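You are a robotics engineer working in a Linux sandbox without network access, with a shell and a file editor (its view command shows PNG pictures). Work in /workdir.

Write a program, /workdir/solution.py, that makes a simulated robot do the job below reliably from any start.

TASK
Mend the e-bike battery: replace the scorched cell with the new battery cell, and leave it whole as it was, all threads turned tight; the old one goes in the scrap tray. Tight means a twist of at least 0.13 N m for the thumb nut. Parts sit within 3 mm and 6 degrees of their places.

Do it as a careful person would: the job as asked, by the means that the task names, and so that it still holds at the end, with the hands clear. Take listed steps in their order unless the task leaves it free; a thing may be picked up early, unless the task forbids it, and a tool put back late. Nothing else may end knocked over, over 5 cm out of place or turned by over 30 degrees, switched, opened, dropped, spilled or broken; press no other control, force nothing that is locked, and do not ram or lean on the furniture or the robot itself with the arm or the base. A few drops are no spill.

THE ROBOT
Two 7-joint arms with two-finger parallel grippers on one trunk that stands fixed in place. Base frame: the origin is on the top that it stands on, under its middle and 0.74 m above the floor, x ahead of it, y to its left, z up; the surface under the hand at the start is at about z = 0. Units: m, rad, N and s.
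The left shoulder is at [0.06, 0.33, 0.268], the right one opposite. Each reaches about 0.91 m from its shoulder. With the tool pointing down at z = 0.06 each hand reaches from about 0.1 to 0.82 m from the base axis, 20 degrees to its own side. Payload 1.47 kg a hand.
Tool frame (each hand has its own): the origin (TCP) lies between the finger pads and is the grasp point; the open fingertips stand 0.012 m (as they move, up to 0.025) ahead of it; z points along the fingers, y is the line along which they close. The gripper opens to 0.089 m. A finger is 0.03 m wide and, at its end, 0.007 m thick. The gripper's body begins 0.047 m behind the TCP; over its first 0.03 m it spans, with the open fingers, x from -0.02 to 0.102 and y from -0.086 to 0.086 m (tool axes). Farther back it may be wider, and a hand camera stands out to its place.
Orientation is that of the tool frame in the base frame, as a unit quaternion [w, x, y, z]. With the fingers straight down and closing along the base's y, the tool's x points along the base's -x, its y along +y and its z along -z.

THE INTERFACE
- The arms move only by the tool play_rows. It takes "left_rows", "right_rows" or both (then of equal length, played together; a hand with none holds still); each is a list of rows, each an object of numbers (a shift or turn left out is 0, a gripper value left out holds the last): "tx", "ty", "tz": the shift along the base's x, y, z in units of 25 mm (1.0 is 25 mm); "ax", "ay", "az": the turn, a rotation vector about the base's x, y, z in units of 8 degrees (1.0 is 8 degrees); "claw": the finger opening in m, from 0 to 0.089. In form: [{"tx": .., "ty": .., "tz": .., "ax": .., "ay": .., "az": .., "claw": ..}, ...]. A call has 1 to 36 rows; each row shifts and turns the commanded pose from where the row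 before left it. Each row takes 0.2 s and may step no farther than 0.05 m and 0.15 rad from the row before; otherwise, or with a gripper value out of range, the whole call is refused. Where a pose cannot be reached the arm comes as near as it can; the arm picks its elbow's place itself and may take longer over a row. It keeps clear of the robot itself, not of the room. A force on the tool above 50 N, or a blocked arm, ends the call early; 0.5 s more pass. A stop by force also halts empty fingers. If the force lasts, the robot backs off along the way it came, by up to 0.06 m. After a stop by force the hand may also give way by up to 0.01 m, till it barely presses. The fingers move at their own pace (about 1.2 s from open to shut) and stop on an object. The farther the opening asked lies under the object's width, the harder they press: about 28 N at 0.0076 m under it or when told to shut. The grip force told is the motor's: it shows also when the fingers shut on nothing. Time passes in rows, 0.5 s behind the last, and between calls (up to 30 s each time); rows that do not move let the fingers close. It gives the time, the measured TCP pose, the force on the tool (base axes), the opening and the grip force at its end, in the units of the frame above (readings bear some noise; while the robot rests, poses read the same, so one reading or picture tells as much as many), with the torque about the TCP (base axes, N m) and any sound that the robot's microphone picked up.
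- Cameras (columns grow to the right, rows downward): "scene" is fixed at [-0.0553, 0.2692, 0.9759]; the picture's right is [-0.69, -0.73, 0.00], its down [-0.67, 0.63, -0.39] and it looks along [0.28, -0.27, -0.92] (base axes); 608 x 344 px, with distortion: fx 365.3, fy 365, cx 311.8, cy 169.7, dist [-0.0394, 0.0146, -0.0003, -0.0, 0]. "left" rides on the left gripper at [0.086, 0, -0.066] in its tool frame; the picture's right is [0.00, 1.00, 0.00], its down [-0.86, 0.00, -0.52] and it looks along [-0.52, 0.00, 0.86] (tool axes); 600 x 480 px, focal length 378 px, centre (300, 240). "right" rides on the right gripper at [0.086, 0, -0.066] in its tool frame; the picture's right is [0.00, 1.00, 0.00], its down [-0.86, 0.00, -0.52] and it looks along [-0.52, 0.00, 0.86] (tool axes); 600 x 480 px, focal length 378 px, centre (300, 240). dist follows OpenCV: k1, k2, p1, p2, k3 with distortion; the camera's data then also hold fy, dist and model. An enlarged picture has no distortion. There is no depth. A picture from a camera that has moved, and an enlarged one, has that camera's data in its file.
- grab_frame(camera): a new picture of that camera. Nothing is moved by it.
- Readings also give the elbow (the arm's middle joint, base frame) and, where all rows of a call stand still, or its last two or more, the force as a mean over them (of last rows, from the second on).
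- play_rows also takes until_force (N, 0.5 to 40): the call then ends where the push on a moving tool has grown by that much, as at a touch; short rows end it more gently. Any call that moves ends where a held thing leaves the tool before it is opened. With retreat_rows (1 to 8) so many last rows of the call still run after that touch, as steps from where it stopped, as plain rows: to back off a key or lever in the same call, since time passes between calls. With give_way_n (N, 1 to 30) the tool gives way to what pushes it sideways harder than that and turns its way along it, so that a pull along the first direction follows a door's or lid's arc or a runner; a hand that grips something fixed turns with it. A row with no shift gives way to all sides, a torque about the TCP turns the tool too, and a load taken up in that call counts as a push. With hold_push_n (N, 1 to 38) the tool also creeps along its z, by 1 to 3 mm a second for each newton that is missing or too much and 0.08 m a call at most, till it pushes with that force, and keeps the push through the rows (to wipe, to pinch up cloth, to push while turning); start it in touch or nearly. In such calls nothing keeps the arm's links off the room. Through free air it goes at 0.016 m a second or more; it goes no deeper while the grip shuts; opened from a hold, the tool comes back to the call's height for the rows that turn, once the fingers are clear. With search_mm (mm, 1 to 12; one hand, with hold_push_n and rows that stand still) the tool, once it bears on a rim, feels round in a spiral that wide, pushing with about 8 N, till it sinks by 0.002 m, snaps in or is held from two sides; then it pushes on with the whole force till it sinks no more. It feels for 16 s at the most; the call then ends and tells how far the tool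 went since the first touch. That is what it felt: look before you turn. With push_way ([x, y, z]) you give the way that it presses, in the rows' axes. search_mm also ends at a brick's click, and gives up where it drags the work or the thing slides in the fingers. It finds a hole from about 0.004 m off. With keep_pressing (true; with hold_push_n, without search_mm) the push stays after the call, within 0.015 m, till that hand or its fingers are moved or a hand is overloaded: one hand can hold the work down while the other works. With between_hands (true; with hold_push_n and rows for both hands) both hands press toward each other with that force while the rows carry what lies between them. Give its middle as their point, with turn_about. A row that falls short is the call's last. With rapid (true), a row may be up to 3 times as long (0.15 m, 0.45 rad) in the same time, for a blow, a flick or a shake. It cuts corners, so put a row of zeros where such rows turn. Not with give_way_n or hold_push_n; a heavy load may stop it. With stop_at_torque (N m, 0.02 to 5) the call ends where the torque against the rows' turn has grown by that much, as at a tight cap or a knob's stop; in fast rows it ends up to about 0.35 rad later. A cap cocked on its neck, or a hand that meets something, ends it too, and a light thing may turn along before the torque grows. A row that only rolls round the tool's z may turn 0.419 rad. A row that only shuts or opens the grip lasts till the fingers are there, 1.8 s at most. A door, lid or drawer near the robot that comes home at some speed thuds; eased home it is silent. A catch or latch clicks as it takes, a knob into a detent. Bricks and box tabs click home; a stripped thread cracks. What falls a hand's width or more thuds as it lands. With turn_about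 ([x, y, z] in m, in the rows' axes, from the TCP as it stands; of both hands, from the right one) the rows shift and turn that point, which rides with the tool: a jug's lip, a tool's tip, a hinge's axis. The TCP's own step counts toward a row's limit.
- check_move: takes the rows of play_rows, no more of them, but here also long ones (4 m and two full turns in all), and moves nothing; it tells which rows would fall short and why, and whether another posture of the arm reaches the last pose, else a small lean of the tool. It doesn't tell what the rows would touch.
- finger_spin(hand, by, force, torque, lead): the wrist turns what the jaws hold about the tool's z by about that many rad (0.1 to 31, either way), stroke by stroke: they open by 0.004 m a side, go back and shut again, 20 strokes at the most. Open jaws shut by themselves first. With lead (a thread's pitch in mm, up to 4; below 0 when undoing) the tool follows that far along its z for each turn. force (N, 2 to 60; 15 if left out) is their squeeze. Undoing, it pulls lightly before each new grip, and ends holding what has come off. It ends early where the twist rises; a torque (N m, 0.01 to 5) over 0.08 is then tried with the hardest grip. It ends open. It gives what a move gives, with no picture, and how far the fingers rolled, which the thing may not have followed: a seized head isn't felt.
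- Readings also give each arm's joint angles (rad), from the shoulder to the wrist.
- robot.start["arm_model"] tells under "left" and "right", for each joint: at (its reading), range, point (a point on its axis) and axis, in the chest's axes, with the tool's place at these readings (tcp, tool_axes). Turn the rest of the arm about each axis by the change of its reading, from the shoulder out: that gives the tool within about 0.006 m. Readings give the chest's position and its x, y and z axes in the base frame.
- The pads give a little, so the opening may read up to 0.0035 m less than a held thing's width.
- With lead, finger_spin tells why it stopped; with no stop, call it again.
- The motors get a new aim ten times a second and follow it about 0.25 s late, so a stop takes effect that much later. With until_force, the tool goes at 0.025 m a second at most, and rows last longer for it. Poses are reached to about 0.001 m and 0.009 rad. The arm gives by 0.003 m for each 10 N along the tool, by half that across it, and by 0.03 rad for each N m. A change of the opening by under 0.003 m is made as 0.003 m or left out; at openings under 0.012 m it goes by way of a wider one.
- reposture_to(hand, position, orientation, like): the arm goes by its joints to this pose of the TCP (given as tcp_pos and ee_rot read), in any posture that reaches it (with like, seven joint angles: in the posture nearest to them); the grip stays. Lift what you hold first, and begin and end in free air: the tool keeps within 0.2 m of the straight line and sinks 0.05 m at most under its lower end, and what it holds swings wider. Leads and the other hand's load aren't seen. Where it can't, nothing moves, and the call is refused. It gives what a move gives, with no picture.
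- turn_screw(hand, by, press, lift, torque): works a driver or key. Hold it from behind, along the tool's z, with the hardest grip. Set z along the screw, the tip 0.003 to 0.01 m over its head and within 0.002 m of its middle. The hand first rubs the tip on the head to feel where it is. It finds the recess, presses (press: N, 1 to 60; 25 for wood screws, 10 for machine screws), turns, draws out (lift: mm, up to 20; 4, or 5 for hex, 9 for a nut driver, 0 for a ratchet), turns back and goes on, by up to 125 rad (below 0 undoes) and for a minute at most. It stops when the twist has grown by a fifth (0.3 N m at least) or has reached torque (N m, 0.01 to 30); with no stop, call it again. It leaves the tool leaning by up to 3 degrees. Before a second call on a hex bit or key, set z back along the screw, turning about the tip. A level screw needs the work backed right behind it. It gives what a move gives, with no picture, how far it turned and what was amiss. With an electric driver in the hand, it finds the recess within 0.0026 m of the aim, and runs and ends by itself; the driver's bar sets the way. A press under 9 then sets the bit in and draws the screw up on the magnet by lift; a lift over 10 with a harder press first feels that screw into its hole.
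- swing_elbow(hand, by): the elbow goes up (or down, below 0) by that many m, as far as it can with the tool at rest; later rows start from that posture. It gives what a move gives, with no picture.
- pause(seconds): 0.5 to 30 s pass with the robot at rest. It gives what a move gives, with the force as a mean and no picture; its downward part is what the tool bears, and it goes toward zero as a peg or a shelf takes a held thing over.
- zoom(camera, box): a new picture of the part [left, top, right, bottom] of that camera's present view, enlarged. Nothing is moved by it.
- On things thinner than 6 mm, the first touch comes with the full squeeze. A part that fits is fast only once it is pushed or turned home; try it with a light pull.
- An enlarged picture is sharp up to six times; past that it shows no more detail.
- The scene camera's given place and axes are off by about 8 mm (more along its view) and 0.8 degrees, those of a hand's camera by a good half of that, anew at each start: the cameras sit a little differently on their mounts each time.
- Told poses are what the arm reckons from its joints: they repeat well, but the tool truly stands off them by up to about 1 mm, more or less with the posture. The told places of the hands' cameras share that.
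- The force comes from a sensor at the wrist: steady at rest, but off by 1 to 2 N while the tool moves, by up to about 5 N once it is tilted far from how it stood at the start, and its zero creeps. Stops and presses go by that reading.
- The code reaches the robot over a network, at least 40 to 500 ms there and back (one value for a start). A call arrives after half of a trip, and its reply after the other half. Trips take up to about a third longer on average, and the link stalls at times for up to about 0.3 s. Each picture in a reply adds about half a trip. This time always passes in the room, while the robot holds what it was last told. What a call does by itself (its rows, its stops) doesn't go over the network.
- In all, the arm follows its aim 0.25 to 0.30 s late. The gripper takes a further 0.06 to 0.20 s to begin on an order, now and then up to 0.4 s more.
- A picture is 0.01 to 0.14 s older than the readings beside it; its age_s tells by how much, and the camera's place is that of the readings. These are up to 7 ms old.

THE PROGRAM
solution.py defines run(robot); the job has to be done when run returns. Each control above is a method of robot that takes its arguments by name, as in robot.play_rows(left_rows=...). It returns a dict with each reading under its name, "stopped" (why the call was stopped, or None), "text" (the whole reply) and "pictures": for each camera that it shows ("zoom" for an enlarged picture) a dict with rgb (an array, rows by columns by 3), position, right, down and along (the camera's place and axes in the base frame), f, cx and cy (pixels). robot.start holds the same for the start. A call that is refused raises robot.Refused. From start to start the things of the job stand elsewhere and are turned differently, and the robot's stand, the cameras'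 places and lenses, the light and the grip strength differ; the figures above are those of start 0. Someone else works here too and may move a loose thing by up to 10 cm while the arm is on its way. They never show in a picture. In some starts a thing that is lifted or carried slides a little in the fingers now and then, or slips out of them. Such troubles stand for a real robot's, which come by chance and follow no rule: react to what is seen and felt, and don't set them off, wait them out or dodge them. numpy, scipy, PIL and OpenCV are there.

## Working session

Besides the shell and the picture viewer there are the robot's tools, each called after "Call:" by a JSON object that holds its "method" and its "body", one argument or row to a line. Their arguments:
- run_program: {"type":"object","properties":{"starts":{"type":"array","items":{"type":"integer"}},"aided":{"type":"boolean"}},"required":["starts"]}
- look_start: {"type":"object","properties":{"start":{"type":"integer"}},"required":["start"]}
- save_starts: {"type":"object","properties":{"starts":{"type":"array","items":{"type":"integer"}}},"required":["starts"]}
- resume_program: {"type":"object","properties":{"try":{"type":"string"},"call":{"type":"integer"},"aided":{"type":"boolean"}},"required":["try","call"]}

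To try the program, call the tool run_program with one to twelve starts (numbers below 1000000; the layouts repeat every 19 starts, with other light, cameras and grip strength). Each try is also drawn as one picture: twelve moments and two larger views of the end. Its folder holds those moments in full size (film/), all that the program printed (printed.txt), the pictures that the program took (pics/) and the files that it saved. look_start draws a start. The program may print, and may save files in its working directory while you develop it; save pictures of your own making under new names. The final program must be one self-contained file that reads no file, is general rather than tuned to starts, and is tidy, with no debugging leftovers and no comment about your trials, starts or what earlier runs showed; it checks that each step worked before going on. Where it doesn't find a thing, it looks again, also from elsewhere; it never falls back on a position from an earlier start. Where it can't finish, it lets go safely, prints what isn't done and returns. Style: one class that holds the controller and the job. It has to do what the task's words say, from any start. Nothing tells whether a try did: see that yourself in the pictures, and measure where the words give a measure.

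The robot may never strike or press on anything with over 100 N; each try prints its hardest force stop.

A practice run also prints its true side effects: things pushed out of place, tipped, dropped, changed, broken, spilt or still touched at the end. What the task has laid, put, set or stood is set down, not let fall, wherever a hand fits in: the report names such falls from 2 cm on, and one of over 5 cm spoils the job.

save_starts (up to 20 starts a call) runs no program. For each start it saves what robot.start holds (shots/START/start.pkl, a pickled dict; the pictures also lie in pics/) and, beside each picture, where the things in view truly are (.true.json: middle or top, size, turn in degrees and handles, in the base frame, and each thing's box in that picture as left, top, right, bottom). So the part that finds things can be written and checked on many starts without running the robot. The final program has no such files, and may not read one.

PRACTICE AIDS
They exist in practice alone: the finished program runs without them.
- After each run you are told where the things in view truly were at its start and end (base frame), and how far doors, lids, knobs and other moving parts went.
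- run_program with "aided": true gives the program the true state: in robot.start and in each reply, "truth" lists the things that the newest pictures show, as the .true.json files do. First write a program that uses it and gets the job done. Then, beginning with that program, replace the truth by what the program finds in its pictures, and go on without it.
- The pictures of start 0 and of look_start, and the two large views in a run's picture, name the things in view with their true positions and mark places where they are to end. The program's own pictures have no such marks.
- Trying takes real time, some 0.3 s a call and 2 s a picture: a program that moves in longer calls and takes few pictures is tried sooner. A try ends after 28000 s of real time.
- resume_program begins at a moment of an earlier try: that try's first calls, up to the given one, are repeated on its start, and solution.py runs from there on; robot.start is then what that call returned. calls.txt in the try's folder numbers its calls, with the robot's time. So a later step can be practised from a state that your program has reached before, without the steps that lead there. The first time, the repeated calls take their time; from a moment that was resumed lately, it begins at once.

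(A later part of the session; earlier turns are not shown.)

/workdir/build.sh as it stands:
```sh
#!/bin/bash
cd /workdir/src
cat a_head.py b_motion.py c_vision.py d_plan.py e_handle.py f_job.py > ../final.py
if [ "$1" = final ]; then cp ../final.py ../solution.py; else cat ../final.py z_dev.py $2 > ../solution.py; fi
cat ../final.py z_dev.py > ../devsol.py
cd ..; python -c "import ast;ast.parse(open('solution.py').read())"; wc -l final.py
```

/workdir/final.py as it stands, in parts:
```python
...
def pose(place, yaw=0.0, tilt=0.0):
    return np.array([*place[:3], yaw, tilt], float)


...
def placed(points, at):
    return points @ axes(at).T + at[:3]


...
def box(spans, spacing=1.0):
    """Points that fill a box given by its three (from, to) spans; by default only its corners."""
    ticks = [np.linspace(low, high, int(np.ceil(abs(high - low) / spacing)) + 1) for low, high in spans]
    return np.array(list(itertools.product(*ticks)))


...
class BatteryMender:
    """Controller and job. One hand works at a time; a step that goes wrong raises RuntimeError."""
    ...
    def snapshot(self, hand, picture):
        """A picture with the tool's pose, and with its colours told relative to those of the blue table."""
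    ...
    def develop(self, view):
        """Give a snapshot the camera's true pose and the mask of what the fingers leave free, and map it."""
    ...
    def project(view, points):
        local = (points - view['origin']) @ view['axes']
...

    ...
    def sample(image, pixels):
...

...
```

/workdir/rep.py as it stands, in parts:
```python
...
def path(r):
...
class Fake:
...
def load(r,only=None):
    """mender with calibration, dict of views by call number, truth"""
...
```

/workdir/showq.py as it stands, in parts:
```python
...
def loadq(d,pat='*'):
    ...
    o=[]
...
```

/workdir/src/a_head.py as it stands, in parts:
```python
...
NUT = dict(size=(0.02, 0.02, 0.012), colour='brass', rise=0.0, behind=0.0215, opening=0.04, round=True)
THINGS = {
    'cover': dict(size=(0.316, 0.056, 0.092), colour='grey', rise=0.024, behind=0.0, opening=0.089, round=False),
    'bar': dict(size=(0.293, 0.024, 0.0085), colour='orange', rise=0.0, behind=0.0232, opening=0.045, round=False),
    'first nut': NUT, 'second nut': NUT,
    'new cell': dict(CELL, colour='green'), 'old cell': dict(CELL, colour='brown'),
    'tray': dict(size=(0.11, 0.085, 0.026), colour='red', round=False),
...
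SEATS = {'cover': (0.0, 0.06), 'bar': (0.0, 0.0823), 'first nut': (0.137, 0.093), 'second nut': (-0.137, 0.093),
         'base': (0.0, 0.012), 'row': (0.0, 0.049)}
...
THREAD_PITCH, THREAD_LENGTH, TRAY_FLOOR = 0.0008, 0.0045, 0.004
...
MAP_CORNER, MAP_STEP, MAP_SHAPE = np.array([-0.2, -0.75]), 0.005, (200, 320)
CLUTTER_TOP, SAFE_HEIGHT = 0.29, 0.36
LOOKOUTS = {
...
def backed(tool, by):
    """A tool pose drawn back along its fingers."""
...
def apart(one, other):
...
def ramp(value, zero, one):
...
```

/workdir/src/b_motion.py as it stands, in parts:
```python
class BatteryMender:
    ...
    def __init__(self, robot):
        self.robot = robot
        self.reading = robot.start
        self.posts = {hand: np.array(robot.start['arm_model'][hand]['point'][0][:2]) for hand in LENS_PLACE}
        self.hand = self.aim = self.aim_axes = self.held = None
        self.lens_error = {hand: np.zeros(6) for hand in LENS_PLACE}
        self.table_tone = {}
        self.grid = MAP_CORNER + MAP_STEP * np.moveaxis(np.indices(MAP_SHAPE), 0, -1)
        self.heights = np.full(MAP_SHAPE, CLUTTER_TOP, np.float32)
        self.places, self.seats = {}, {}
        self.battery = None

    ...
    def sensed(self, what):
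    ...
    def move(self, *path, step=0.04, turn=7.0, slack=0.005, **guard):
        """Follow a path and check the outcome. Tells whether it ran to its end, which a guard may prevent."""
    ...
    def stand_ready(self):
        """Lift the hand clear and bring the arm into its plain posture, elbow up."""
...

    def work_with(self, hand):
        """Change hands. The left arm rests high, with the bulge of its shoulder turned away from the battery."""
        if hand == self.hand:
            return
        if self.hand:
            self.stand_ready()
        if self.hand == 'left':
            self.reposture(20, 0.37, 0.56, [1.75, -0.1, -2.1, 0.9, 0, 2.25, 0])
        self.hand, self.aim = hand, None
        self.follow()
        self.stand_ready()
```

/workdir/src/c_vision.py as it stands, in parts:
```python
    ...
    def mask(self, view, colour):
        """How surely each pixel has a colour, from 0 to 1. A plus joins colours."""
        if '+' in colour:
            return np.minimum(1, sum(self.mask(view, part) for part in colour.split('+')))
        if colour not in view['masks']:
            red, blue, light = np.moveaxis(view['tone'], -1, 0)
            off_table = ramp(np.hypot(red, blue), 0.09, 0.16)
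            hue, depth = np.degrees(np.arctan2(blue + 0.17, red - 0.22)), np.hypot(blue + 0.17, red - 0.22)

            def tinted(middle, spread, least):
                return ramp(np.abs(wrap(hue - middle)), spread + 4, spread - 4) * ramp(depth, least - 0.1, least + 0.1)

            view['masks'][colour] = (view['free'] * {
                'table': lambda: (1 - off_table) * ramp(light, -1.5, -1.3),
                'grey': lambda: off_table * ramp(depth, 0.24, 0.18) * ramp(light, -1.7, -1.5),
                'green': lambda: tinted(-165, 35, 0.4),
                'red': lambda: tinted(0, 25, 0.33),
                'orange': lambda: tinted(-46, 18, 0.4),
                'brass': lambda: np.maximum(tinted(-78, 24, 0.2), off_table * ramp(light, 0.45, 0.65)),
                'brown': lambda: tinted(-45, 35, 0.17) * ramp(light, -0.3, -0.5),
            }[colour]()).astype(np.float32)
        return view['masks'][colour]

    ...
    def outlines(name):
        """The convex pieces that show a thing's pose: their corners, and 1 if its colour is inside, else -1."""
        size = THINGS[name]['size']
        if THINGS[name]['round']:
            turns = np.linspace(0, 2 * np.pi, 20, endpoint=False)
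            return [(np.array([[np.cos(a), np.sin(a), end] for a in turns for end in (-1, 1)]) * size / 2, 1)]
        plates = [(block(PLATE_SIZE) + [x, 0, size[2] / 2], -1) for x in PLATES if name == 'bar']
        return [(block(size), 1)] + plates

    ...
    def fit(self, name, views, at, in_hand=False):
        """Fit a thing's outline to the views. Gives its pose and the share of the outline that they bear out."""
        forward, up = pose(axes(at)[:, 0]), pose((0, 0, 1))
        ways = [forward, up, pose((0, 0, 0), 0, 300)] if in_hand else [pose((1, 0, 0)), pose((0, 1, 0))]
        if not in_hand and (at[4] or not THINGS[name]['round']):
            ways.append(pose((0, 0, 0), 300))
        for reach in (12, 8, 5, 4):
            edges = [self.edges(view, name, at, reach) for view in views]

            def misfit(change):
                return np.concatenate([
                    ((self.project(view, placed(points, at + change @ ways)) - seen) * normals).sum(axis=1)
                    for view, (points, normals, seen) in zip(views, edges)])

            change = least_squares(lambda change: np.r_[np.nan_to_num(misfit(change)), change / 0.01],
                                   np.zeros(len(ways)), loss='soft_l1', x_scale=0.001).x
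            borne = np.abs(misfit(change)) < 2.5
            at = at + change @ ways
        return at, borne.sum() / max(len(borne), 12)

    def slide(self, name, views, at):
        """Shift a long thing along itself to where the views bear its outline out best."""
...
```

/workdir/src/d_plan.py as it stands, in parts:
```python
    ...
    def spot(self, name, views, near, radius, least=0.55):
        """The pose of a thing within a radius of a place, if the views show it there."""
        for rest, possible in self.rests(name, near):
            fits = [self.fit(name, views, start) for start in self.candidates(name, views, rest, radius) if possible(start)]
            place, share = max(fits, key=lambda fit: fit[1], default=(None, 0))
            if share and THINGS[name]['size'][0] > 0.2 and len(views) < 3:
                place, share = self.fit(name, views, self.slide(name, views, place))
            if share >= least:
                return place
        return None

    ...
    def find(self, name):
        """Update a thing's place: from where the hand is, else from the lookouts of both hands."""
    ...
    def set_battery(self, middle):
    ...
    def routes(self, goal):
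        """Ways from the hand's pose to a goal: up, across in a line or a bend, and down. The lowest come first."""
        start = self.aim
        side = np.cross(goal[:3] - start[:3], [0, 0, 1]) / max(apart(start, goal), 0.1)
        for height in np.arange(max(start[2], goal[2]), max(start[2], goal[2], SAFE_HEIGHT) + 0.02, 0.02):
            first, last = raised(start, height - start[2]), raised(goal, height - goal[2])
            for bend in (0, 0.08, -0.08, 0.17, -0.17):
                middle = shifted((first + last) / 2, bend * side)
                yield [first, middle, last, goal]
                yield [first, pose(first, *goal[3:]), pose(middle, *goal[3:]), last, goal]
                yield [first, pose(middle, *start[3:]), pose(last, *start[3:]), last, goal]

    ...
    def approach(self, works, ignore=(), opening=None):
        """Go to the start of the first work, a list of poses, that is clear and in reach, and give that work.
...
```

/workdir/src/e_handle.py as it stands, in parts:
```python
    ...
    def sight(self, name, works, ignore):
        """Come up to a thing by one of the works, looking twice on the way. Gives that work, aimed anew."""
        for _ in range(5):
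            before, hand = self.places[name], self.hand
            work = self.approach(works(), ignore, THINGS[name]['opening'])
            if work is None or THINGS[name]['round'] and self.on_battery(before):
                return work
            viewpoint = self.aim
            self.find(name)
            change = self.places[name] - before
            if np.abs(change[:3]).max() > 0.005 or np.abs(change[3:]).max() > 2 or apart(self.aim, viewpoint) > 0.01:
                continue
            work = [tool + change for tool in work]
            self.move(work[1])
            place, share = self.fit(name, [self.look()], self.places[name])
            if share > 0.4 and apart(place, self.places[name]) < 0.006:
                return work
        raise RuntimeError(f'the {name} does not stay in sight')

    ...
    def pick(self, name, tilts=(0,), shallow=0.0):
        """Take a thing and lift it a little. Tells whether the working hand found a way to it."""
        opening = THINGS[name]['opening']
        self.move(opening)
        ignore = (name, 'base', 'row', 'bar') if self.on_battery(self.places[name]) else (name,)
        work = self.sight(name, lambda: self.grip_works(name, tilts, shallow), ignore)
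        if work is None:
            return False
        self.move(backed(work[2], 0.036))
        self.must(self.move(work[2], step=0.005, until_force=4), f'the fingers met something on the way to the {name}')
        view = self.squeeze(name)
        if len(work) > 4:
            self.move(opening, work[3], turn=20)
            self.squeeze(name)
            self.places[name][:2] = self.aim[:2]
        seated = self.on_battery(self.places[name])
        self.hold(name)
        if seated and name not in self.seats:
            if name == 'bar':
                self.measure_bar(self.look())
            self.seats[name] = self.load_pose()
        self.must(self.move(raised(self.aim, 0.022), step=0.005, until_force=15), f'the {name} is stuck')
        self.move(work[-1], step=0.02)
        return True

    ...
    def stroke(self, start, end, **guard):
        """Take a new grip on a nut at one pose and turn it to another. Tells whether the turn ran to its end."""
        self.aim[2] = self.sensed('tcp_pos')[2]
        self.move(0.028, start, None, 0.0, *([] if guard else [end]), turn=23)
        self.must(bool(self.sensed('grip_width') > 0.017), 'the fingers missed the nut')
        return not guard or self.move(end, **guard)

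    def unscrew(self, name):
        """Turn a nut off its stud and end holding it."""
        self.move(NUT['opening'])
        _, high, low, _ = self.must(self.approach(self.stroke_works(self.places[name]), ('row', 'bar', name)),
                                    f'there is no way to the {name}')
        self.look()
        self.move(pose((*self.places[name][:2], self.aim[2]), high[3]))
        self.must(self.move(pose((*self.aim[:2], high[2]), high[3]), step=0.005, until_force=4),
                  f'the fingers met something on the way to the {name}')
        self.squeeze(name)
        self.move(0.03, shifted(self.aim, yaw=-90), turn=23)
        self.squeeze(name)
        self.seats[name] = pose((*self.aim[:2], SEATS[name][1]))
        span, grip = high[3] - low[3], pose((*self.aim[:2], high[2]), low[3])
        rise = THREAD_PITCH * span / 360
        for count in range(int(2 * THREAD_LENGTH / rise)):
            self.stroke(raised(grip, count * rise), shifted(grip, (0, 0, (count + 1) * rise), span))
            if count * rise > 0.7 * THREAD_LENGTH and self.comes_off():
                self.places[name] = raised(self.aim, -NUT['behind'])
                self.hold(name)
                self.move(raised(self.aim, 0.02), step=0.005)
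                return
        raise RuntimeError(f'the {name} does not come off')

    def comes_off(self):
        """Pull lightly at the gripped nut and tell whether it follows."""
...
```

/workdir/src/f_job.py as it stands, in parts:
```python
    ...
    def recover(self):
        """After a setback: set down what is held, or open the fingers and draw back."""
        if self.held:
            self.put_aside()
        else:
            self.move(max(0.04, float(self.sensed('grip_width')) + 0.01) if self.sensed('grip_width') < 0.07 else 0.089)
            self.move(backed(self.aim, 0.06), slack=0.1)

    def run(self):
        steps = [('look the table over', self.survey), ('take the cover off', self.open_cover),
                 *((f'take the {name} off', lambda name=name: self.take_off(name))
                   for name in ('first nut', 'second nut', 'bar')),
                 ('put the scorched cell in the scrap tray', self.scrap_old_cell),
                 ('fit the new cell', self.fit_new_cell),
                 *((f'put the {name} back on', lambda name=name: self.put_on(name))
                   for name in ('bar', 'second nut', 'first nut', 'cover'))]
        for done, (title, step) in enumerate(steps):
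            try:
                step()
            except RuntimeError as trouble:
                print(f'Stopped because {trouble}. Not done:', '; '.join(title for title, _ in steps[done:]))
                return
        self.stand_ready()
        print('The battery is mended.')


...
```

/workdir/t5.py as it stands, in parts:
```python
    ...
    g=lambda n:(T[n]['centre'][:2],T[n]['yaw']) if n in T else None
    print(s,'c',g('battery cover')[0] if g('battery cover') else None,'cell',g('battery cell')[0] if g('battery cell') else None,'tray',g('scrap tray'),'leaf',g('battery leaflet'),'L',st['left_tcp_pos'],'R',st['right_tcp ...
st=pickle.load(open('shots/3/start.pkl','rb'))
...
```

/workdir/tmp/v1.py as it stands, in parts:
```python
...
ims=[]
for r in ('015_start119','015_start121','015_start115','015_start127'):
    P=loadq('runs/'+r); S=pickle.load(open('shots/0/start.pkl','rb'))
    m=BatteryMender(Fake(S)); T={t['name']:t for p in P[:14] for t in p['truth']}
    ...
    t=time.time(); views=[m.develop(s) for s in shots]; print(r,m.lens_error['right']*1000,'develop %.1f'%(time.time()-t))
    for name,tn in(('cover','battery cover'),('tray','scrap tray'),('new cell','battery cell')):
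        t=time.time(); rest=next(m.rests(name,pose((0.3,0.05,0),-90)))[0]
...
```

View /workdir/tmp/a.png

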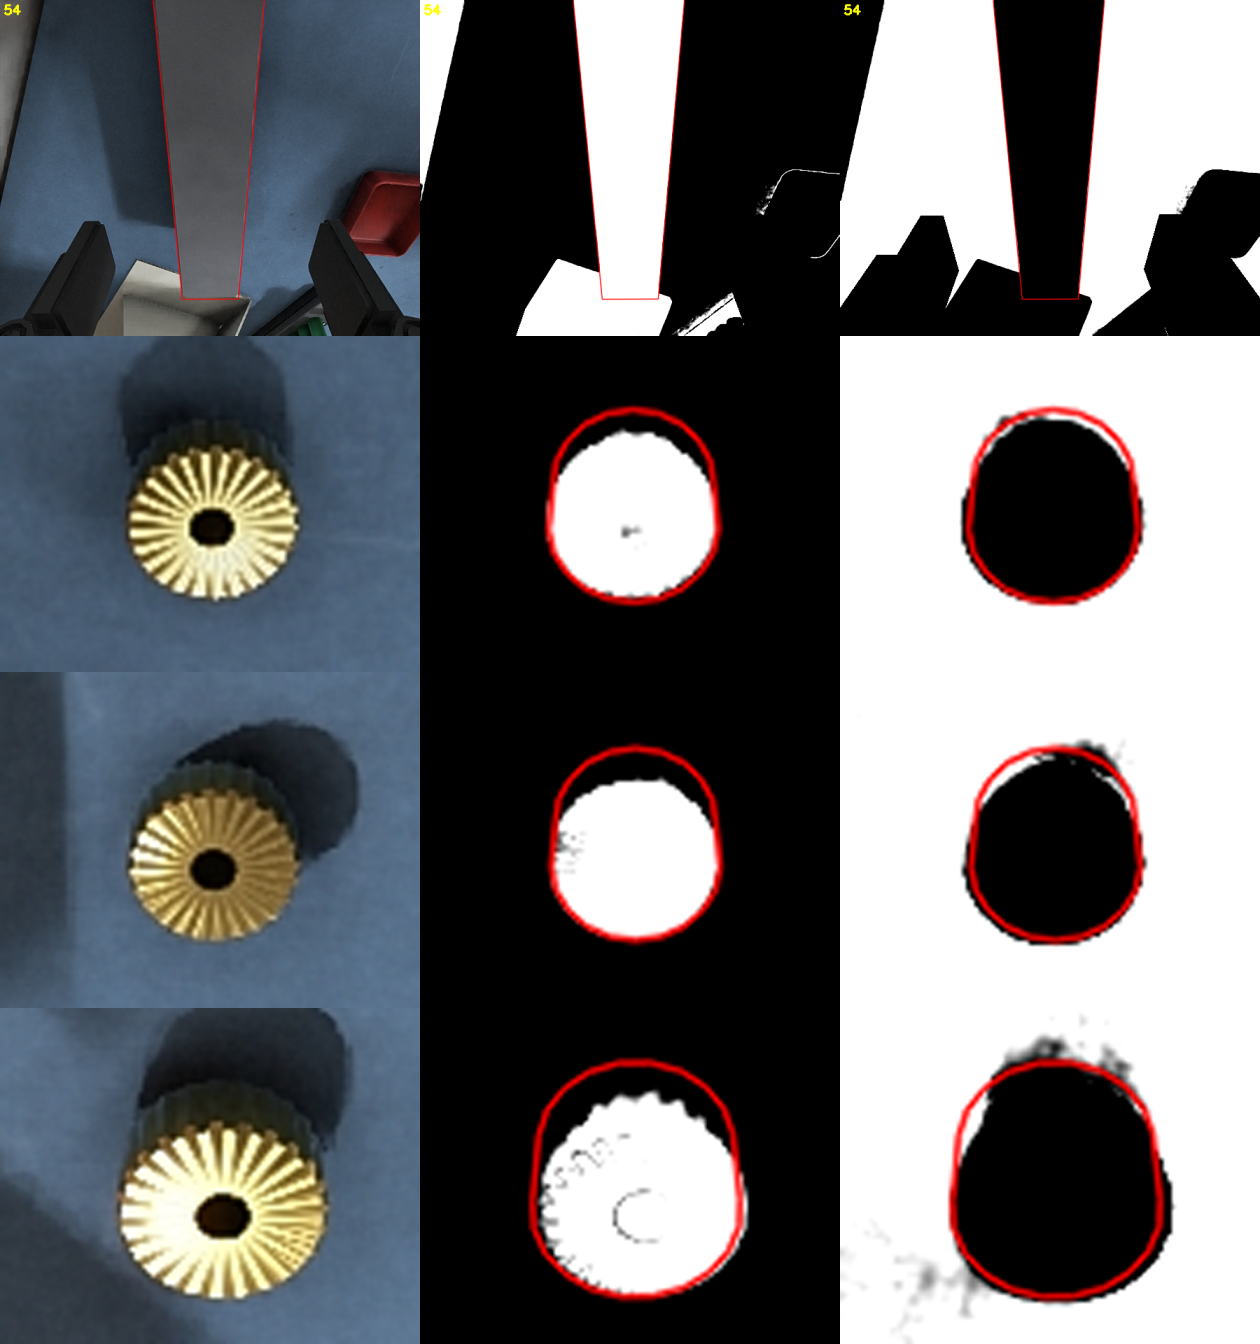

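```bash
cd /workdir && cat > tmp/v2.py <<'EOF'
import sys; sys.path.insert(0,'/workdir')
from rep import *
from showq import loadq
import matplotlib; matplotlib.use('Agg'); import matplotlib.pyplot as plt
fig,ax=plt.subplots(2,5,figsize=(20,8))
def stats(m,views,c,L,k):
    for v in views:
        for pts,col in ((placed(box([(-.14,.14),(-.018,.018),(.046,.046)],.012),c),'b'),(placed(box([(-.14,.14),(-.028,.028),(-.02,.035)],.056),c),'c'),(placed(box([(-.19,.19),(0,0),(-.1,.1)],.03),L),'r')):
            px=m.project(v,pts); ok=m.sample(v['free'],px)>.99
            t=np.stack([m.sample(v['tone'][...,i],px[ok]) for i in range(3)],1)
            ax[0,k].plot(t[:,0],t[:,1],col+'.',ms=2); ax[1,k].plot(t[:,0]-t[:,1],t[:,2],col+'.',ms=2)
    ax[0,k].axis([-.1,.6,-.6,.1]); ax[1,k].axis([0,1,-1.8,1.2]); ax[0,k].grid(); ax[1,k].grid()
for k,r in enumerate(('015_start119','015_start121','015_start115','015_start127')):
    P=loadq('runs/'+r); S=pickle.load(open('shots/0/start.pkl','rb'))
    m=BatteryMender(Fake(S)); T={t['name']:t for p in P[:14] for t in p['truth']}; m.carve=lambda v:0
    def snap(p):
        m.reading=p['state']; return m.snapshot(p['hand'],p)
    shots=[m.develop(snap(p)) for p in P if p['tag'] in('start','survey','cover')]
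    stats(m,shots,pose(T['battery cover']['centre'],-90),pose(T['battery leaflet']['centre'],T['battery leaflet']['yaw']),k)
m,V=load('020',only=(37,39,54))
stats(m,[V[n] for n in V if n<50],pose((.275,.13,.06),-90),pose((.462,.264,.133),-89),4)
v=V[54]
for name,(x,y) in dict(cover=(300,400),cover2=(300,100),leaf=(200,390),leaf2=(240,450),leaf3=(320,450)).items(): print(name,v['tone'][y-3:y+3,x-3:x+3].mean((0,1)))
plt.tight_layout(); plt.savefig('tmp/a.png',dpi=80)
EOF
python tmp/v2.py
```

```text
Traceback (most recent call last):
  File "/workdir/tmp/v2.py", line 4, in <module>
    import matplotlib; matplotlib.use('Agg'); import matplotlib.pyplot as plt
    ^^^^^^^^^^^^^^^^^
ModuleNotFoundError: No module named 'matplotlib'
```

View /workdir/tmp/a.png

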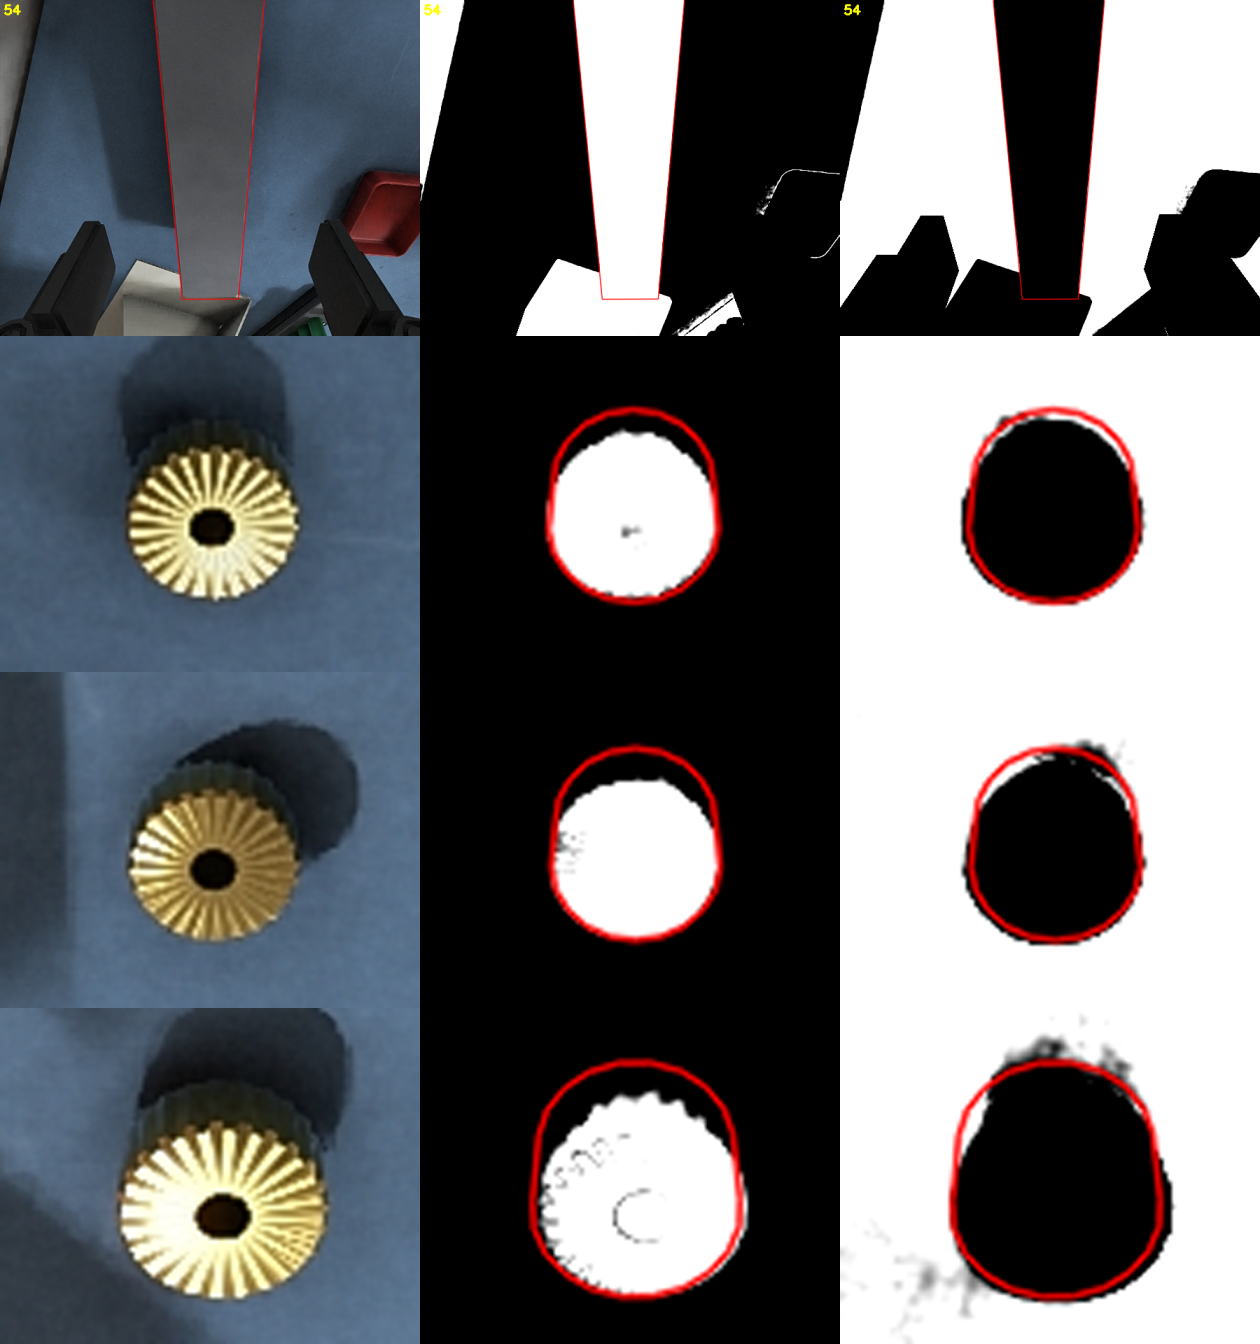

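```bash
cd /workdir && python - <<'EOF'
s=open('tmp/v2.py').read()
s=s.replace("import matplotlib; matplotlib.use('Agg'); import matplotlib.pyplot as plt\nfig,ax=plt.subplots(2,5,figsize=(20,8))\n","")
s=s.replace("    for v in views:\n","    A={'b':[],'c':[],'r':[]}\n    for v in views:\n")
s=s.replace("            ax[0,k].plot(t[:,0],t[:,1],col+'.',ms=2); ax[1,k].plot(t[:,0]-t[:,1],t[:,2],col+'.',ms=2)\n","            A[col].append(t)\n")
s=s.replace("    ax[0,k].axis([-.1,.6,-.6,.1]); ax[1,k].axis([0,1,-1.8,1.2]); ax[0,k].grid(); ax[1,k].grid()\n","    for n,col in(('top','b'),('side','c'),('leaflet','r')):\n        t=np.concatenate(A[col]); print(k,n,*[np.percentile(x,[5,25,50,75,95]).round(2) for x in (t[:,0],t[:,1],t[:,2])])\n")
s=s.replace("plt.tight_layout(); plt.savefig('tmp/a.png',dpi=80)\n","")
open('tmp/v2.py','w').write(s)
EOF
python tmp/v2.py
```

```text
0 top [0.18 0.19 0.2  0.21 0.23] [-0.17 -0.16 -0.15 -0.15 -0.14] [-0.11 -0.02  0.09  0.18  0.36]
0 side [0.01 0.17 0.19 0.21 0.23] [-0.18 -0.16 -0.15 -0.13  0.  ] [-0.71 -0.4  -0.04  0.09  0.29]
0 leaflet [0.2  0.24 0.26 0.28 0.33] [-0.31 -0.27 -0.25 -0.23 -0.2 ] [-0.29  0.34  0.53  0.69  1.03]
1 top [0.17 0.19 0.2  0.21 0.23] [-0.17 -0.16 -0.16 -0.15 -0.14] [-0.17 -0.04  0.1   0.21  0.44]
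1 side [0.13 0.17 0.2  0.21 0.23] [-0.18 -0.16 -0.15 -0.14 -0.08] [-0.81 -0.56 -0.13  0.08  0.24]
1 leaflet [0.16 0.21 0.22 0.25 0.44] [-0.38 -0.26 -0.24 -0.23 -0.2 ] [-0.48  0.23  0.56  0.68  0.94]
2 top [0.18 0.19 0.19 0.2  0.21] [-0.17 -0.16 -0.15 -0.15 -0.14] [0.07 0.14 0.22 0.37 0.58]
2 side [0.14 0.18 0.19 0.2  0.22] [-0.17 -0.15 -0.15 -0.14 -0.1 ] [-0.64 -0.4   0.12  0.23  0.48]
2 leaflet [0.23 0.25 0.26 0.28 0.36] [-0.34 -0.27 -0.25 -0.25 -0.23] [-0.44  0.24  0.63  0.72  0.78]
3 top [0.18 0.2  0.21 0.22 0.24] [-0.2  -0.17 -0.16 -0.16 -0.15] [-0.34 -0.08  0.03  0.16  0.4 ]
3 side [0.06 0.18 0.2  0.21 0.24] [-0.19 -0.17 -0.16 -0.14 -0.06] [-1.01 -0.64 -0.13  0.05  0.37]
3 leaflet [0.19 0.25 0.26 0.28 0.43] [-0.39 -0.29 -0.27 -0.25 -0.23] [-0.46  0.08  0.5   0.76  0.9 ]
4 top [0.16 0.18 0.19 0.21 0.22] [-0.17 -0.16 -0.15 -0.15 -0.13] [-0.07  0.08  0.17  0.31  0.5 ]
4 side [0.13 0.17 0.19 0.2  0.22] [-0.18 -0.16 -0.15 -0.14 -0.09] [-0.58 -0.36 -0.    0.18  0.45]
4 leaflet [0.12 0.21 0.25 0.28 0.43] [-0.37 -0.27 -0.25 -0.24 -0.19] [-0.47  0.06  0.44  0.61  0.97]
cover [ 0.2117 -0.1506  0.3445]
cover2 [ 0.2052 -0.1677 -0.0626]
leaf [ 0.2335 -0.244   0.8253]
leaf2 [ 0.237  -0.2615  0.2109]
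leaf3 [ 0.2648 -0.3011 -0.8639]
```

```bash
cd /workdir && python - <<'EOF'
def sub(p,*pairs):
    p='src/'+p; s=open(p).read()
    for a,b in zip(pairs[::2],pairs[1::2]):
        assert s.count(a)==1,(p,a,s.count(a)); s=s.replace(a,b)
    open(p,'w').write(s)
open('sub.py','w').write('''def sub(p,*pairs):
    p='/workdir/src/'+p; s=open(p).read()
    for a,b in zip(pairs[::2],pairs[1::2]):
        assert s.count(a)==1,(p,a,s.count(a)); s=s.replace(a,b)
    open(p,'w').write(s)
''')
sub('c_vision.py',
"'grey': lambda: off_table * ramp(depth, 0.24, 0.18) * ramp(light, -1.7, -1.5),",
"'grey': lambda: off_table * ramp(depth, 0.2, 0.14) * ramp(blue, -0.23, -0.2) * ramp(light, -1.7, -1.5),",
'''            return [(np.array([[np.cos(a), np.sin(a), end] for a in turns for end in (-1, 1)]) * size / 2, 1)]
''','''            ends = (0.6, 1) if 'nut' in name else (-1, 1)
            return [(np.array([[np.cos(a), np.sin(a), end] for a in turns for end in ends]) * size / 2, 1)]
''',
'''        return at, borne.sum() / max(len(borne), 12)
''','''        shares = [borne.sum() / max(len(borne), 12)]
        if THINGS[name]['size'][0] > 0.2 and not in_hand:
            ends = np.abs(np.concatenate([points[:, 0] for points, _, _ in edges])) > THINGS[name]['size'][0] / 2 - 1e-4
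            shares.append(1.5 * borne[ends].sum() / max(ends.sum(), 6))
        return at, min(shares)
''')
sub('d_plan.py',
'''            place, share = max(fits, key=lambda fit: fit[1], default=(None, 0))
            if share and THINGS[name]['size'][0] > 0.2 and len(views) < 3:
                place, share = self.fit(name, views, self.slide(name, views, place))
''','''            if THINGS[name]['size'][0] > 0.2 and len(views) < 3:
                fits = [self.fit(name, views, self.slide(name, views, place)) for place, _ in fits[:3]]
            place, share = max(fits, key=lambda fit: fit[1], default=(None, 0))
''',
'''        for height in np.arange(max(start[2], goal[2]), max(start[2], goal[2], SAFE_HEIGHT) + 0.02, 0.02):
''','''        lowest = max(start[2], goal[2], TRAVEL_HEIGHT if apart(start, goal) > 0.02 else 0)
        for height in np.arange(lowest, max(lowest, SAFE_HEIGHT) + 0.02, 0.02):
''')
sub('a_head.py',"CLUTTER_TOP, SAFE_HEIGHT = 0.29, 0.36","TRAVEL_HEIGHT, CLUTTER_TOP, SAFE_HEIGHT = 0.14, 0.29, 0.36")
sub('e_handle.py',
'''        self.aim[2] = self.sensed('tcp_pos')[2]
        self.move(0.028, start, None, 0.0, *([] if guard else [end]), turn=23)
''','''        self.aim[2] += (self.sensed('tcp_pos')[2] - self.aim[2]) / 3
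        self.move(0.028, pose(start, self.aim[3]), start, None, 0.0, *([] if guard else [end]), turn=23)
''',
'''        opening = THINGS[name]['opening']
        self.move(opening)
''','''        opening = THINGS[name]['opening']
        self.get_set(opening)
''',
'''        self.move(NUT['opening'])
        _, high, low, _''','''        self.get_set(NUT['opening'])
        _, high, low, _''',
'''        self.seats[name] = pose((*self.aim[:2], SEATS[name][1]))
''','''        loosened, self.seats[name] = name in self.seats, pose((*self.aim[:2], SEATS[name][1]))
''',
"if count * rise > 0.7 * THREAD_LENGTH and self.comes_off():","if (loosened or count * rise > 0.85 * THREAD_LENGTH) and self.comes_off():",
'''            work = self.approach(works(), ignore, THINGS[name]['opening'])
''','''            work = self.approach(works(), ignore, THINGS[name]['opening'])
''')
sub('b_motion.py',
'''    def work_with(self, hand):''','''    def get_set(self, opening):
        """Before taking a thing: undo any swing of the elbow, and open the fingers."""
        if abs(self.sensed('joint angles')[2]) > 0.7:
            self.stand_ready()
        self.move(opening)

    def work_with(self, hand):''')
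sub('f_job.py',
'''            try:
                step()
            except RuntimeError as trouble:
                print(f'Stopped because {trouble}. Not done:', '; '.join(title for title, _ in steps[done:]))
                return
''','''            trouble = self.attempt(step)
            if trouble:
                self.attempt(self.recover, 1)
                print(f'Stopped because {trouble}. Not done:', '; '.join(title for title, _ in steps[done:]))
                return
''',
'''    def run(self):
''','''    def attempt(self, step, tries=4):
        """Do a step, recovering from setbacks. Gives the last trouble if it does not work."""
        last = None
        for _ in range(tries):
            try:
                if last:
                    self.recover()
                step()
                return None
            except RuntimeError as trouble:
                last = trouble
        return last

    def run(self):
''',
'''            self.move(backed(self.aim, 0.06), slack=0.1)
''','''            self.move(backed(self.aim, 0.06), slack=0.1)
        while self.lost:
            self.find(self.lost[-1])
            self.lost.pop()
''')
sub('b_motion.py',
"        self.places, self.seats = {}, {}\n","        self.places, self.seats, self.lost = {}, {}, []\n",
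'''            self.held = None
            raise''','''            self.held = None
            self.lost.append(name)
            raise''')
EOF
./build.sh; python -c "
from rep import *
import time
m,V=load('020',only=(37,39,54,94,138,230,232,142,144,159,211))
m.set_battery(pose((.275,.13,0),-90))
for n,name,p in ((37,'cover',(.275,.13,.06,-90)),(39,'cover',(.275,.13,.06,-90)),(54,'cover',(.579,-.177,.046,120)),(94,'first nut',(.461,-.359,.006,0)),(138,'first nut',(.16,.031,.006,0)),(230,'first nut',(.16,.031,.006,0)),(232,'first nut',(.16,.031,.006,0)),(142,'bar',(.275,.13,.0823,-90)),(144,'bar',(.275,.13,.0823,-90)),(159,'bar',(.37,-.299,.0043,-150)),(211,'bar',(.37,-.299,.0043,-150))):
    p=pose(p,p[3]); t=time.time(); print(n,name,m.fit(name,[V[n]],p),m.spot(name,[V[n]],p+(.01,.02,0,10,0),0.14),'%.1f'%(time.time()-t))
print(m.fit('cover',m.shots,pose((.275,.13,.06),-90)))
"; python tmp/v1.py | grep -v "tray\|new cell\|truth"
```

```text
1017 final.py
37 cover (array([  0.2759,   0.1318,   0.06  , -90.3913,   0.    ]), np.float64(0.9707602339181286)) [  0.2759   0.1318   0.06   -90.3913   0.    ] 1.1
39 cover (array([  0.2754,   0.1317,   0.06  , -90.3205,   0.    ]), np.float64(0.9785714285714285)) [  0.2754   0.1317   0.06   -90.3205   0.    ] 1.3
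54 cover (array([  0.5807,  -0.1797,   0.046 , 120.0021,   0.    ]), np.float64(0.9713261648745519)) [  0.5807  -0.1797   0.046  120.0021   0.    ] 1.0
94 first nut (array([ 0.4619, -0.3588,  0.006 ,  0.    ,  0.    ]), np.float64(1.0)) [ 0.4619 -0.3588  0.006   0.      0.    ] 0.1
138 first nut (array([0.1599, 0.0311, 0.006 , 0.    , 0.    ]), np.float64(1.0)) [0.1599 0.0311 0.006  0.     0.    ] 0.0
230 first nut (array([0.1609, 0.0311, 0.006 , 0.    , 0.    ]), np.float64(1.0)) [0.1609 0.0311 0.006  0.     0.    ] 0.0
232 first nut (array([0.1608, 0.0307, 0.006 , 0.    , 0.    ]), np.float64(0.9318181818181818)) [0.1608 0.0307 0.006  0.     0.    ] 0.1
142 bar (array([  0.2756,   0.1301,   0.0823, -90.314 ,   0.    ]), np.float64(0.9762845849802372)) [  0.2756   0.1301   0.0823 -90.314    0.    ] 0.6
144 bar (array([  0.2753,   0.1303,   0.0823, -90.2736,   0.    ]), np.float64(0.9230769230769231)) [  0.2753   0.1303   0.0823 -90.2736   0.    ] 1.1
159 bar (array([   0.3699,   -0.2989,    0.0043, -150.2167,    0.    ]), np.float64(0.9872611464968153)) [   0.3699   -0.2989    0.0043 -150.2169    0.    ] 0.8
211 bar (array([   0.3701,   -0.2989,    0.0043, -150.2317,    0.    ]), np.float64(0.9836734693877551)) [   0.3701   -0.299     0.0043 -150.2314    0.    ] 0.5
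(array([  0.2764,   0.1318,   0.06  , -90.3579,   0.    ]), np.float64(0.6617543859649123))
015_start119 [-4.4871  0.319  -1.1066 -0.2474 -1.4812  1.5254] develop 1.3
   cover [  0.276   0.182   0.06  -88.      0.   ] (array([  0.2748,   0.1814,   0.06  , -90.068 ,   0.    ]), np.float64(0.650049850448654))
   cover [  0.756  -0.03    0.06  -88.      0.   ] (array([  0.7676,  -0.0338,   0.06  , -90.8081,   0.    ]), np.float64(0.2176360225140713))
   cover [  0.512   0.226   0.06  -68.      0.   ] (array([  0.5194,   0.2386,   0.06  , -66.2666,   0.    ]), np.float64(0.017593244194229415))
   cover [  0.272   0.29    0.06  -88.      0.   ] (array([  0.2752,   0.2697,   0.06  , -90.3023,   0.    ]), np.float64(0.030379746835443037))
   cover [   0.048   -0.418    0.06  -112.       0.   ] (array([   0.0452,   -0.4257,    0.06  , -109.7372,    0.    ]), np.float64(0.1594792514239219))
  hover (array([  0.2745,   0.1827,   0.06  , -89.9209,   0.    ]), np.float64(0.9767441860465116)) [  0.2745   0.1827   0.06   -89.9209   0.    ]
  hover (array([  0.2754,   0.1777,   0.06  , -89.893 ,   0.    ]), np.float64(0.4634146341463415)) None
  hover (array([  0.275 ,   0.1841,   0.06  , -89.8702,   0.    ]), np.float64(0.9781818181818182)) [  0.275    0.1841   0.06   -89.8702   0.    ]
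  down [   0.4974   -0.3209    0.046  -179.7516    0.    ] [([0.496, -0.321, 0.046], -180.0)]
  down [   0.492    -0.3215    0.046  -179.8059    0.    ] [([0.496, -0.321, 0.046], -180.0)]
  bar (array([  0.2746,   0.1803,   0.0823, -89.9323,   0.    ]), np.float64(0.0)) nut (array([0.275 , 0.0433, 0.093 , 0.    , 0.    ]), np.float64(0.9772727272727273)) [0.275  0.0433 0.093  0.     0.    ]
  bar (array([  0.2746,   0.1807,   0.0823, -90.0786,   0.    ]), np.float64(0.6666666666666666)) nut (array([0.2746, 0.0436, 0.093 , 0.    , 0.    ]), np.float64(1.0)) [0.2746 0.0436 0.093  0.     0.    ]
  bar (array([  0.2746,   0.1804,   0.0823, -89.8584,   0.    ]), np.float64(0.25)) nut (array([0.2755, 0.0437, 0.093 , 0.    , 0.    ]), np.float64(0.8636363636363636)) [0.2783 0.0127 0.006  0.     0.    ]
  bar (array([  0.2748,   0.1803,   0.0823, -89.9074,   0.    ]), np.float64(0.8076923076923077)) nut (array([0.275 , 0.0451, 0.093 , 0.    , 0.    ]), np.float64(0.8636363636363636)) [0.275  0.0451 0.093  0.     0.    ]
  bar (array([  0.2747,   0.1814,   0.0823, -89.7596,   0.    ]), np.float64(0.5869565217391305)) nut (array([0.2741, 0.3182, 0.093 , 0.    , 0.    ]), np.float64(0.9318181818181818)) [0.2741 0.3182 0.093  0.     0.    ]
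  bar (array([  0.275 ,   0.1808,   0.0823, -89.7916,   0.    ]), np.float64(0.6521739130434783)) nut (array([0.2746, 0.3176, 0.093 , 0.    , 0.    ]), np.float64(0.7727272727272727)) [0.2746 0.3176 0.093  0.     0.    ]
015_start121 [ 0.808  -6.0812 -2.1045  1.3184  0.5893  1.0498] develop 1.5
   cover [  0.176   0.13    0.06  -92.      0.   ] (array([  0.1756,   0.1313,   0.06  , -90.0761,   0.    ]), np.float64(0.748039914468995))
   cover [  0.38    0.186   0.06  -76.      0.   ] (array([  0.3877,   0.1972,   0.06  , -74.2158,   0.    ]), np.float64(0.05319148936170213))
   cover [  0.652  -0.042   0.06  -88.      0.   ] (array([  0.6671,  -0.0531,   0.06  , -90.2717,   0.    ]), np.float64(0.06870229007633588))
   cover [  0.34    0.314   0.06  -76.      0.   ] (array([  0.3523,   0.3158,   0.06  , -76.8849,   0.    ]), np.float64(0.05967888518630718))
   cover [  0.656  -0.202   0.06  -88.      0.   ] (array([  0.6662,  -0.2008,   0.06  , -90.516 ,   0.    ]), np.float64(0.06866197183098592))
  hover (array([  0.1751,   0.1326,   0.06  , -90.2129,   0.    ]), np.float64(0.9147982062780269)) [  0.1751   0.1326   0.06   -90.2129   0.    ]
  hover (array([  0.1749,   0.1315,   0.06  , -90.0835,   0.    ]), np.float64(0.9589442815249267)) [  0.1749   0.1315   0.06   -90.0834   0.    ]
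  hover (array([  0.1748,   0.1327,   0.06  , -90.157 ,   0.    ]), np.float64(0.9581589958158996)) [  0.1748   0.1327   0.06   -90.157    0.    ]
  down [   0.4396   -0.3707    0.046  -180.354     0.    ] [([0.438, -0.371, 0.046], 180.0)]
  down None [([0.438, -0.371, 0.046], 180.0)]
  bar (array([  0.175 ,   0.13  ,   0.0823, -90.0692,   0.    ]), np.float64(0.0)) nut (array([ 0.1748, -0.0078,  0.093 ,  0.    ,  0.    ]), np.float64(0.9772727272727273)) [ 0.1748 -0.0078  0.093   0.      0.    ]
  bar (array([  0.1751,   0.1307,   0.0823, -90.1645,   0.    ]), np.float64(0.6666666666666666)) nut (array([ 0.1749, -0.0067,  0.093 ,  0.    ,  0.    ]), np.float64(1.0)) [ 0.1749 -0.0067  0.093   0.      0.    ]
  bar (array([  0.1748,   0.13  ,   0.0823, -89.9692,   0.    ]), np.float64(0.25)) nut (array([ 0.1757, -0.0071,  0.093 ,  0.    ,  0.    ]), np.float64(0.5909090909090909)) [ 0.1757 -0.0071  0.093   0.      0.    ]
  bar (array([  0.1749,   0.1299,   0.0823, -90.0472,   0.    ]), np.float64(0.9230769230769231)) nut (array([ 0.1748, -0.0064,  0.093 ,  0.    ,  0.    ]), np.float64(0.8863636363636364)) [ 0.1748 -0.0064  0.093   0.      0.    ]
  bar (array([  0.175 ,   0.1298,   0.0823, -90.0416,   0.    ]), np.float64(0.5869565217391305)) nut (array([0.1751, 0.2669, 0.093 , 0.    , 0.    ]), np.float64(1.0)) [0.1751 0.2669 0.093  0.     0.    ]
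  bar (array([  0.1748,   0.1296,   0.0823, -90.0265,   0.    ]), np.float64(0.391304347826087)) nut (array([0.1748, 0.2669, 0.093 , 0.    , 0.    ]), np.float64(0.9772727272727273)) [0.1748 0.2669 0.093  0.     0.    ]
015_start115 [-0.1989 -3.3512 -1.6541  0.6622 -0.2061 -0.5512] develop 1.4
   cover [  0.276   0.03    0.06  -92.      0.   ] (array([  0.2784,   0.0305,   0.06  , -90.0918,   0.    ]), np.float64(0.5631218905472637))
   cover [  0.752   0.454   0.06  -92.      0.   ] (array([  0.7705,   0.4532,   0.06  , -90.4578,   0.    ]), np.float64(0.008823529411764706))
   cover [  -0.092   -0.03     0.06  -164.       0.   ] (array([  -0.0917,   -0.0332,    0.06  , -163.4601,    0.    ]), np.float64(0.12128146453089245))
   cover [  0.76   -0.274   0.06  -92.      0.   ] (array([  0.7742,  -0.2844,   0.06  , -90.5735,   0.    ]), np.float64(0.040697674418604654))
   cover [   0.004   -0.382    0.06  -140.       0.   ] (array([  -0.0024,   -0.3973,    0.06  , -139.3473,    0.    ]), np.float64(0.08964451313755796))
  hover (array([  0.2751,   0.0338,   0.06  , -89.9759,   0.    ]), np.float64(0.9771689497716894)) [  0.2751   0.0338   0.06   -89.9759   0.    ]
  hover (array([  0.2753,   0.0286,   0.06  , -90.081 ,   0.    ]), np.float64(0.9144254278728606)) [  0.2753   0.0286   0.06   -90.0795   0.    ]
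  hover (array([  0.2753,   0.035 ,   0.06  , -89.9796,   0.    ]), np.float64(0.985663082437276)) [  0.2753   0.035    0.06   -89.9796   0.    ]
  down [   0.4988   -0.4706    0.046  -179.6592    0.    ] [([0.495, -0.471, 0.046], -180.0)]
  down [   0.4909   -0.471     0.046  -179.6801    0.    ] [([0.495, -0.471, 0.046], -180.0)]
  bar (array([  0.2749,   0.0314,   0.0823, -90.0162,   0.    ]), np.float64(0.0)) nut (array([ 0.275 , -0.1058,  0.093 ,  0.    ,  0.    ]), np.float64(0.9090909090909091)) [ 0.275  -0.1058  0.093   0.      0.    ]
  bar (array([  0.2741,   0.0311,   0.0823, -90.1915,   0.    ]), np.float64(0.75)) nut (array([ 0.2741, -0.1064,  0.093 ,  0.    ,  0.    ]), np.float64(1.0)) [ 0.2741 -0.1064  0.093   0.      0.    ]
  bar (array([  0.2761,   0.0303,   0.0823, -90.0872,   0.    ]), np.float64(0.5)) nut (array([ 0.2756, -0.1071,  0.093 ,  0.    ,  0.    ]), np.float64(0.9318181818181818)) [ 0.2756 -0.1071  0.093   0.      0.    ]
  bar (array([  0.275 ,   0.0308,   0.0823, -89.9062,   0.    ]), np.float64(0.9230769230769231)) nut (array([ 0.2754, -0.1044,  0.093 ,  0.    ,  0.    ]), np.float64(0.8636363636363636)) [ 0.2754 -0.1044  0.093   0.      0.    ]
  bar (array([  0.2753,   0.0319,   0.0823, -89.908 ,   0.    ]), np.float64(0.8478260869565217)) nut (array([0.2749, 0.1679, 0.093 , 0.    , 0.    ]), np.float64(0.8181818181818182)) [0.2749 0.1679 0.093  0.     0.    ]
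  bar (array([  0.2753,   0.0315,   0.0823, -89.8518,   0.    ]), np.float64(0.6521739130434783)) nut (array([0.2749, 0.1677, 0.093 , 0.    , 0.    ]), np.float64(0.5909090909090909)) [0.2749 0.1677 0.093  0.     0.    ]
015_start127 [ 0.4825 -3.1432 -9.449  -0.5238  0.9438  3.587 ] develop 1.5
   cover [  0.224   0.178   0.06  -92.      0.   ] (array([  0.2257,   0.1793,   0.06  , -90.8786,   0.    ]), np.float64(0.5967966573816156))
   cover [  0.7    -0.066   0.06  -88.      0.   ] (array([  0.7169,  -0.068 ,   0.06  , -90.3043,   0.    ]), np.float64(0.005016722408026756))
   cover [  -0.092   -0.018    0.06  -168.       0.   ] (array([  -0.1011,   -0.024 ,    0.06  , -168.6869,    0.    ]), np.float64(0.2488))
   cover [  -0.012   -0.41     0.06  -120.       0.   ] (array([  -0.0112,   -0.409 ,    0.06  , -122.4682,    0.    ]), np.float64(0.10366328916601715))
   cover [  -0.232   -0.094    0.06  -144.       0.   ] (array([  -0.2046,   -0.1061,    0.06  , -136.2713,    0.    ]), np.float64(0.06153846153846154))
  hover (array([  0.2255,   0.1808,   0.06  , -90.2841,   0.    ]), np.float64(0.9555555555555556)) [  0.2255   0.1808   0.06   -90.2841   0.    ]
  hover (array([  0.225 ,   0.1785,   0.06  , -90.271 ,   0.    ]), np.float64(0.9221183800623053)) [  0.225    0.1785   0.06   -90.2709   0.    ]
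  hover (array([  0.2254,   0.1809,   0.06  , -90.2696,   0.    ]), np.float64(0.9634703196347032)) [  0.2254   0.1809   0.06   -90.2696   0.    ]
```

```bash
cd /workdir && python - <<'EOF'
from sub import sub
sub('a_head.py',"size=(0.316, 0.056, 0.092)","size=(0.313, 0.056, 0.092)")
EOF
./build.sh
```

```text
1017 final.py
```

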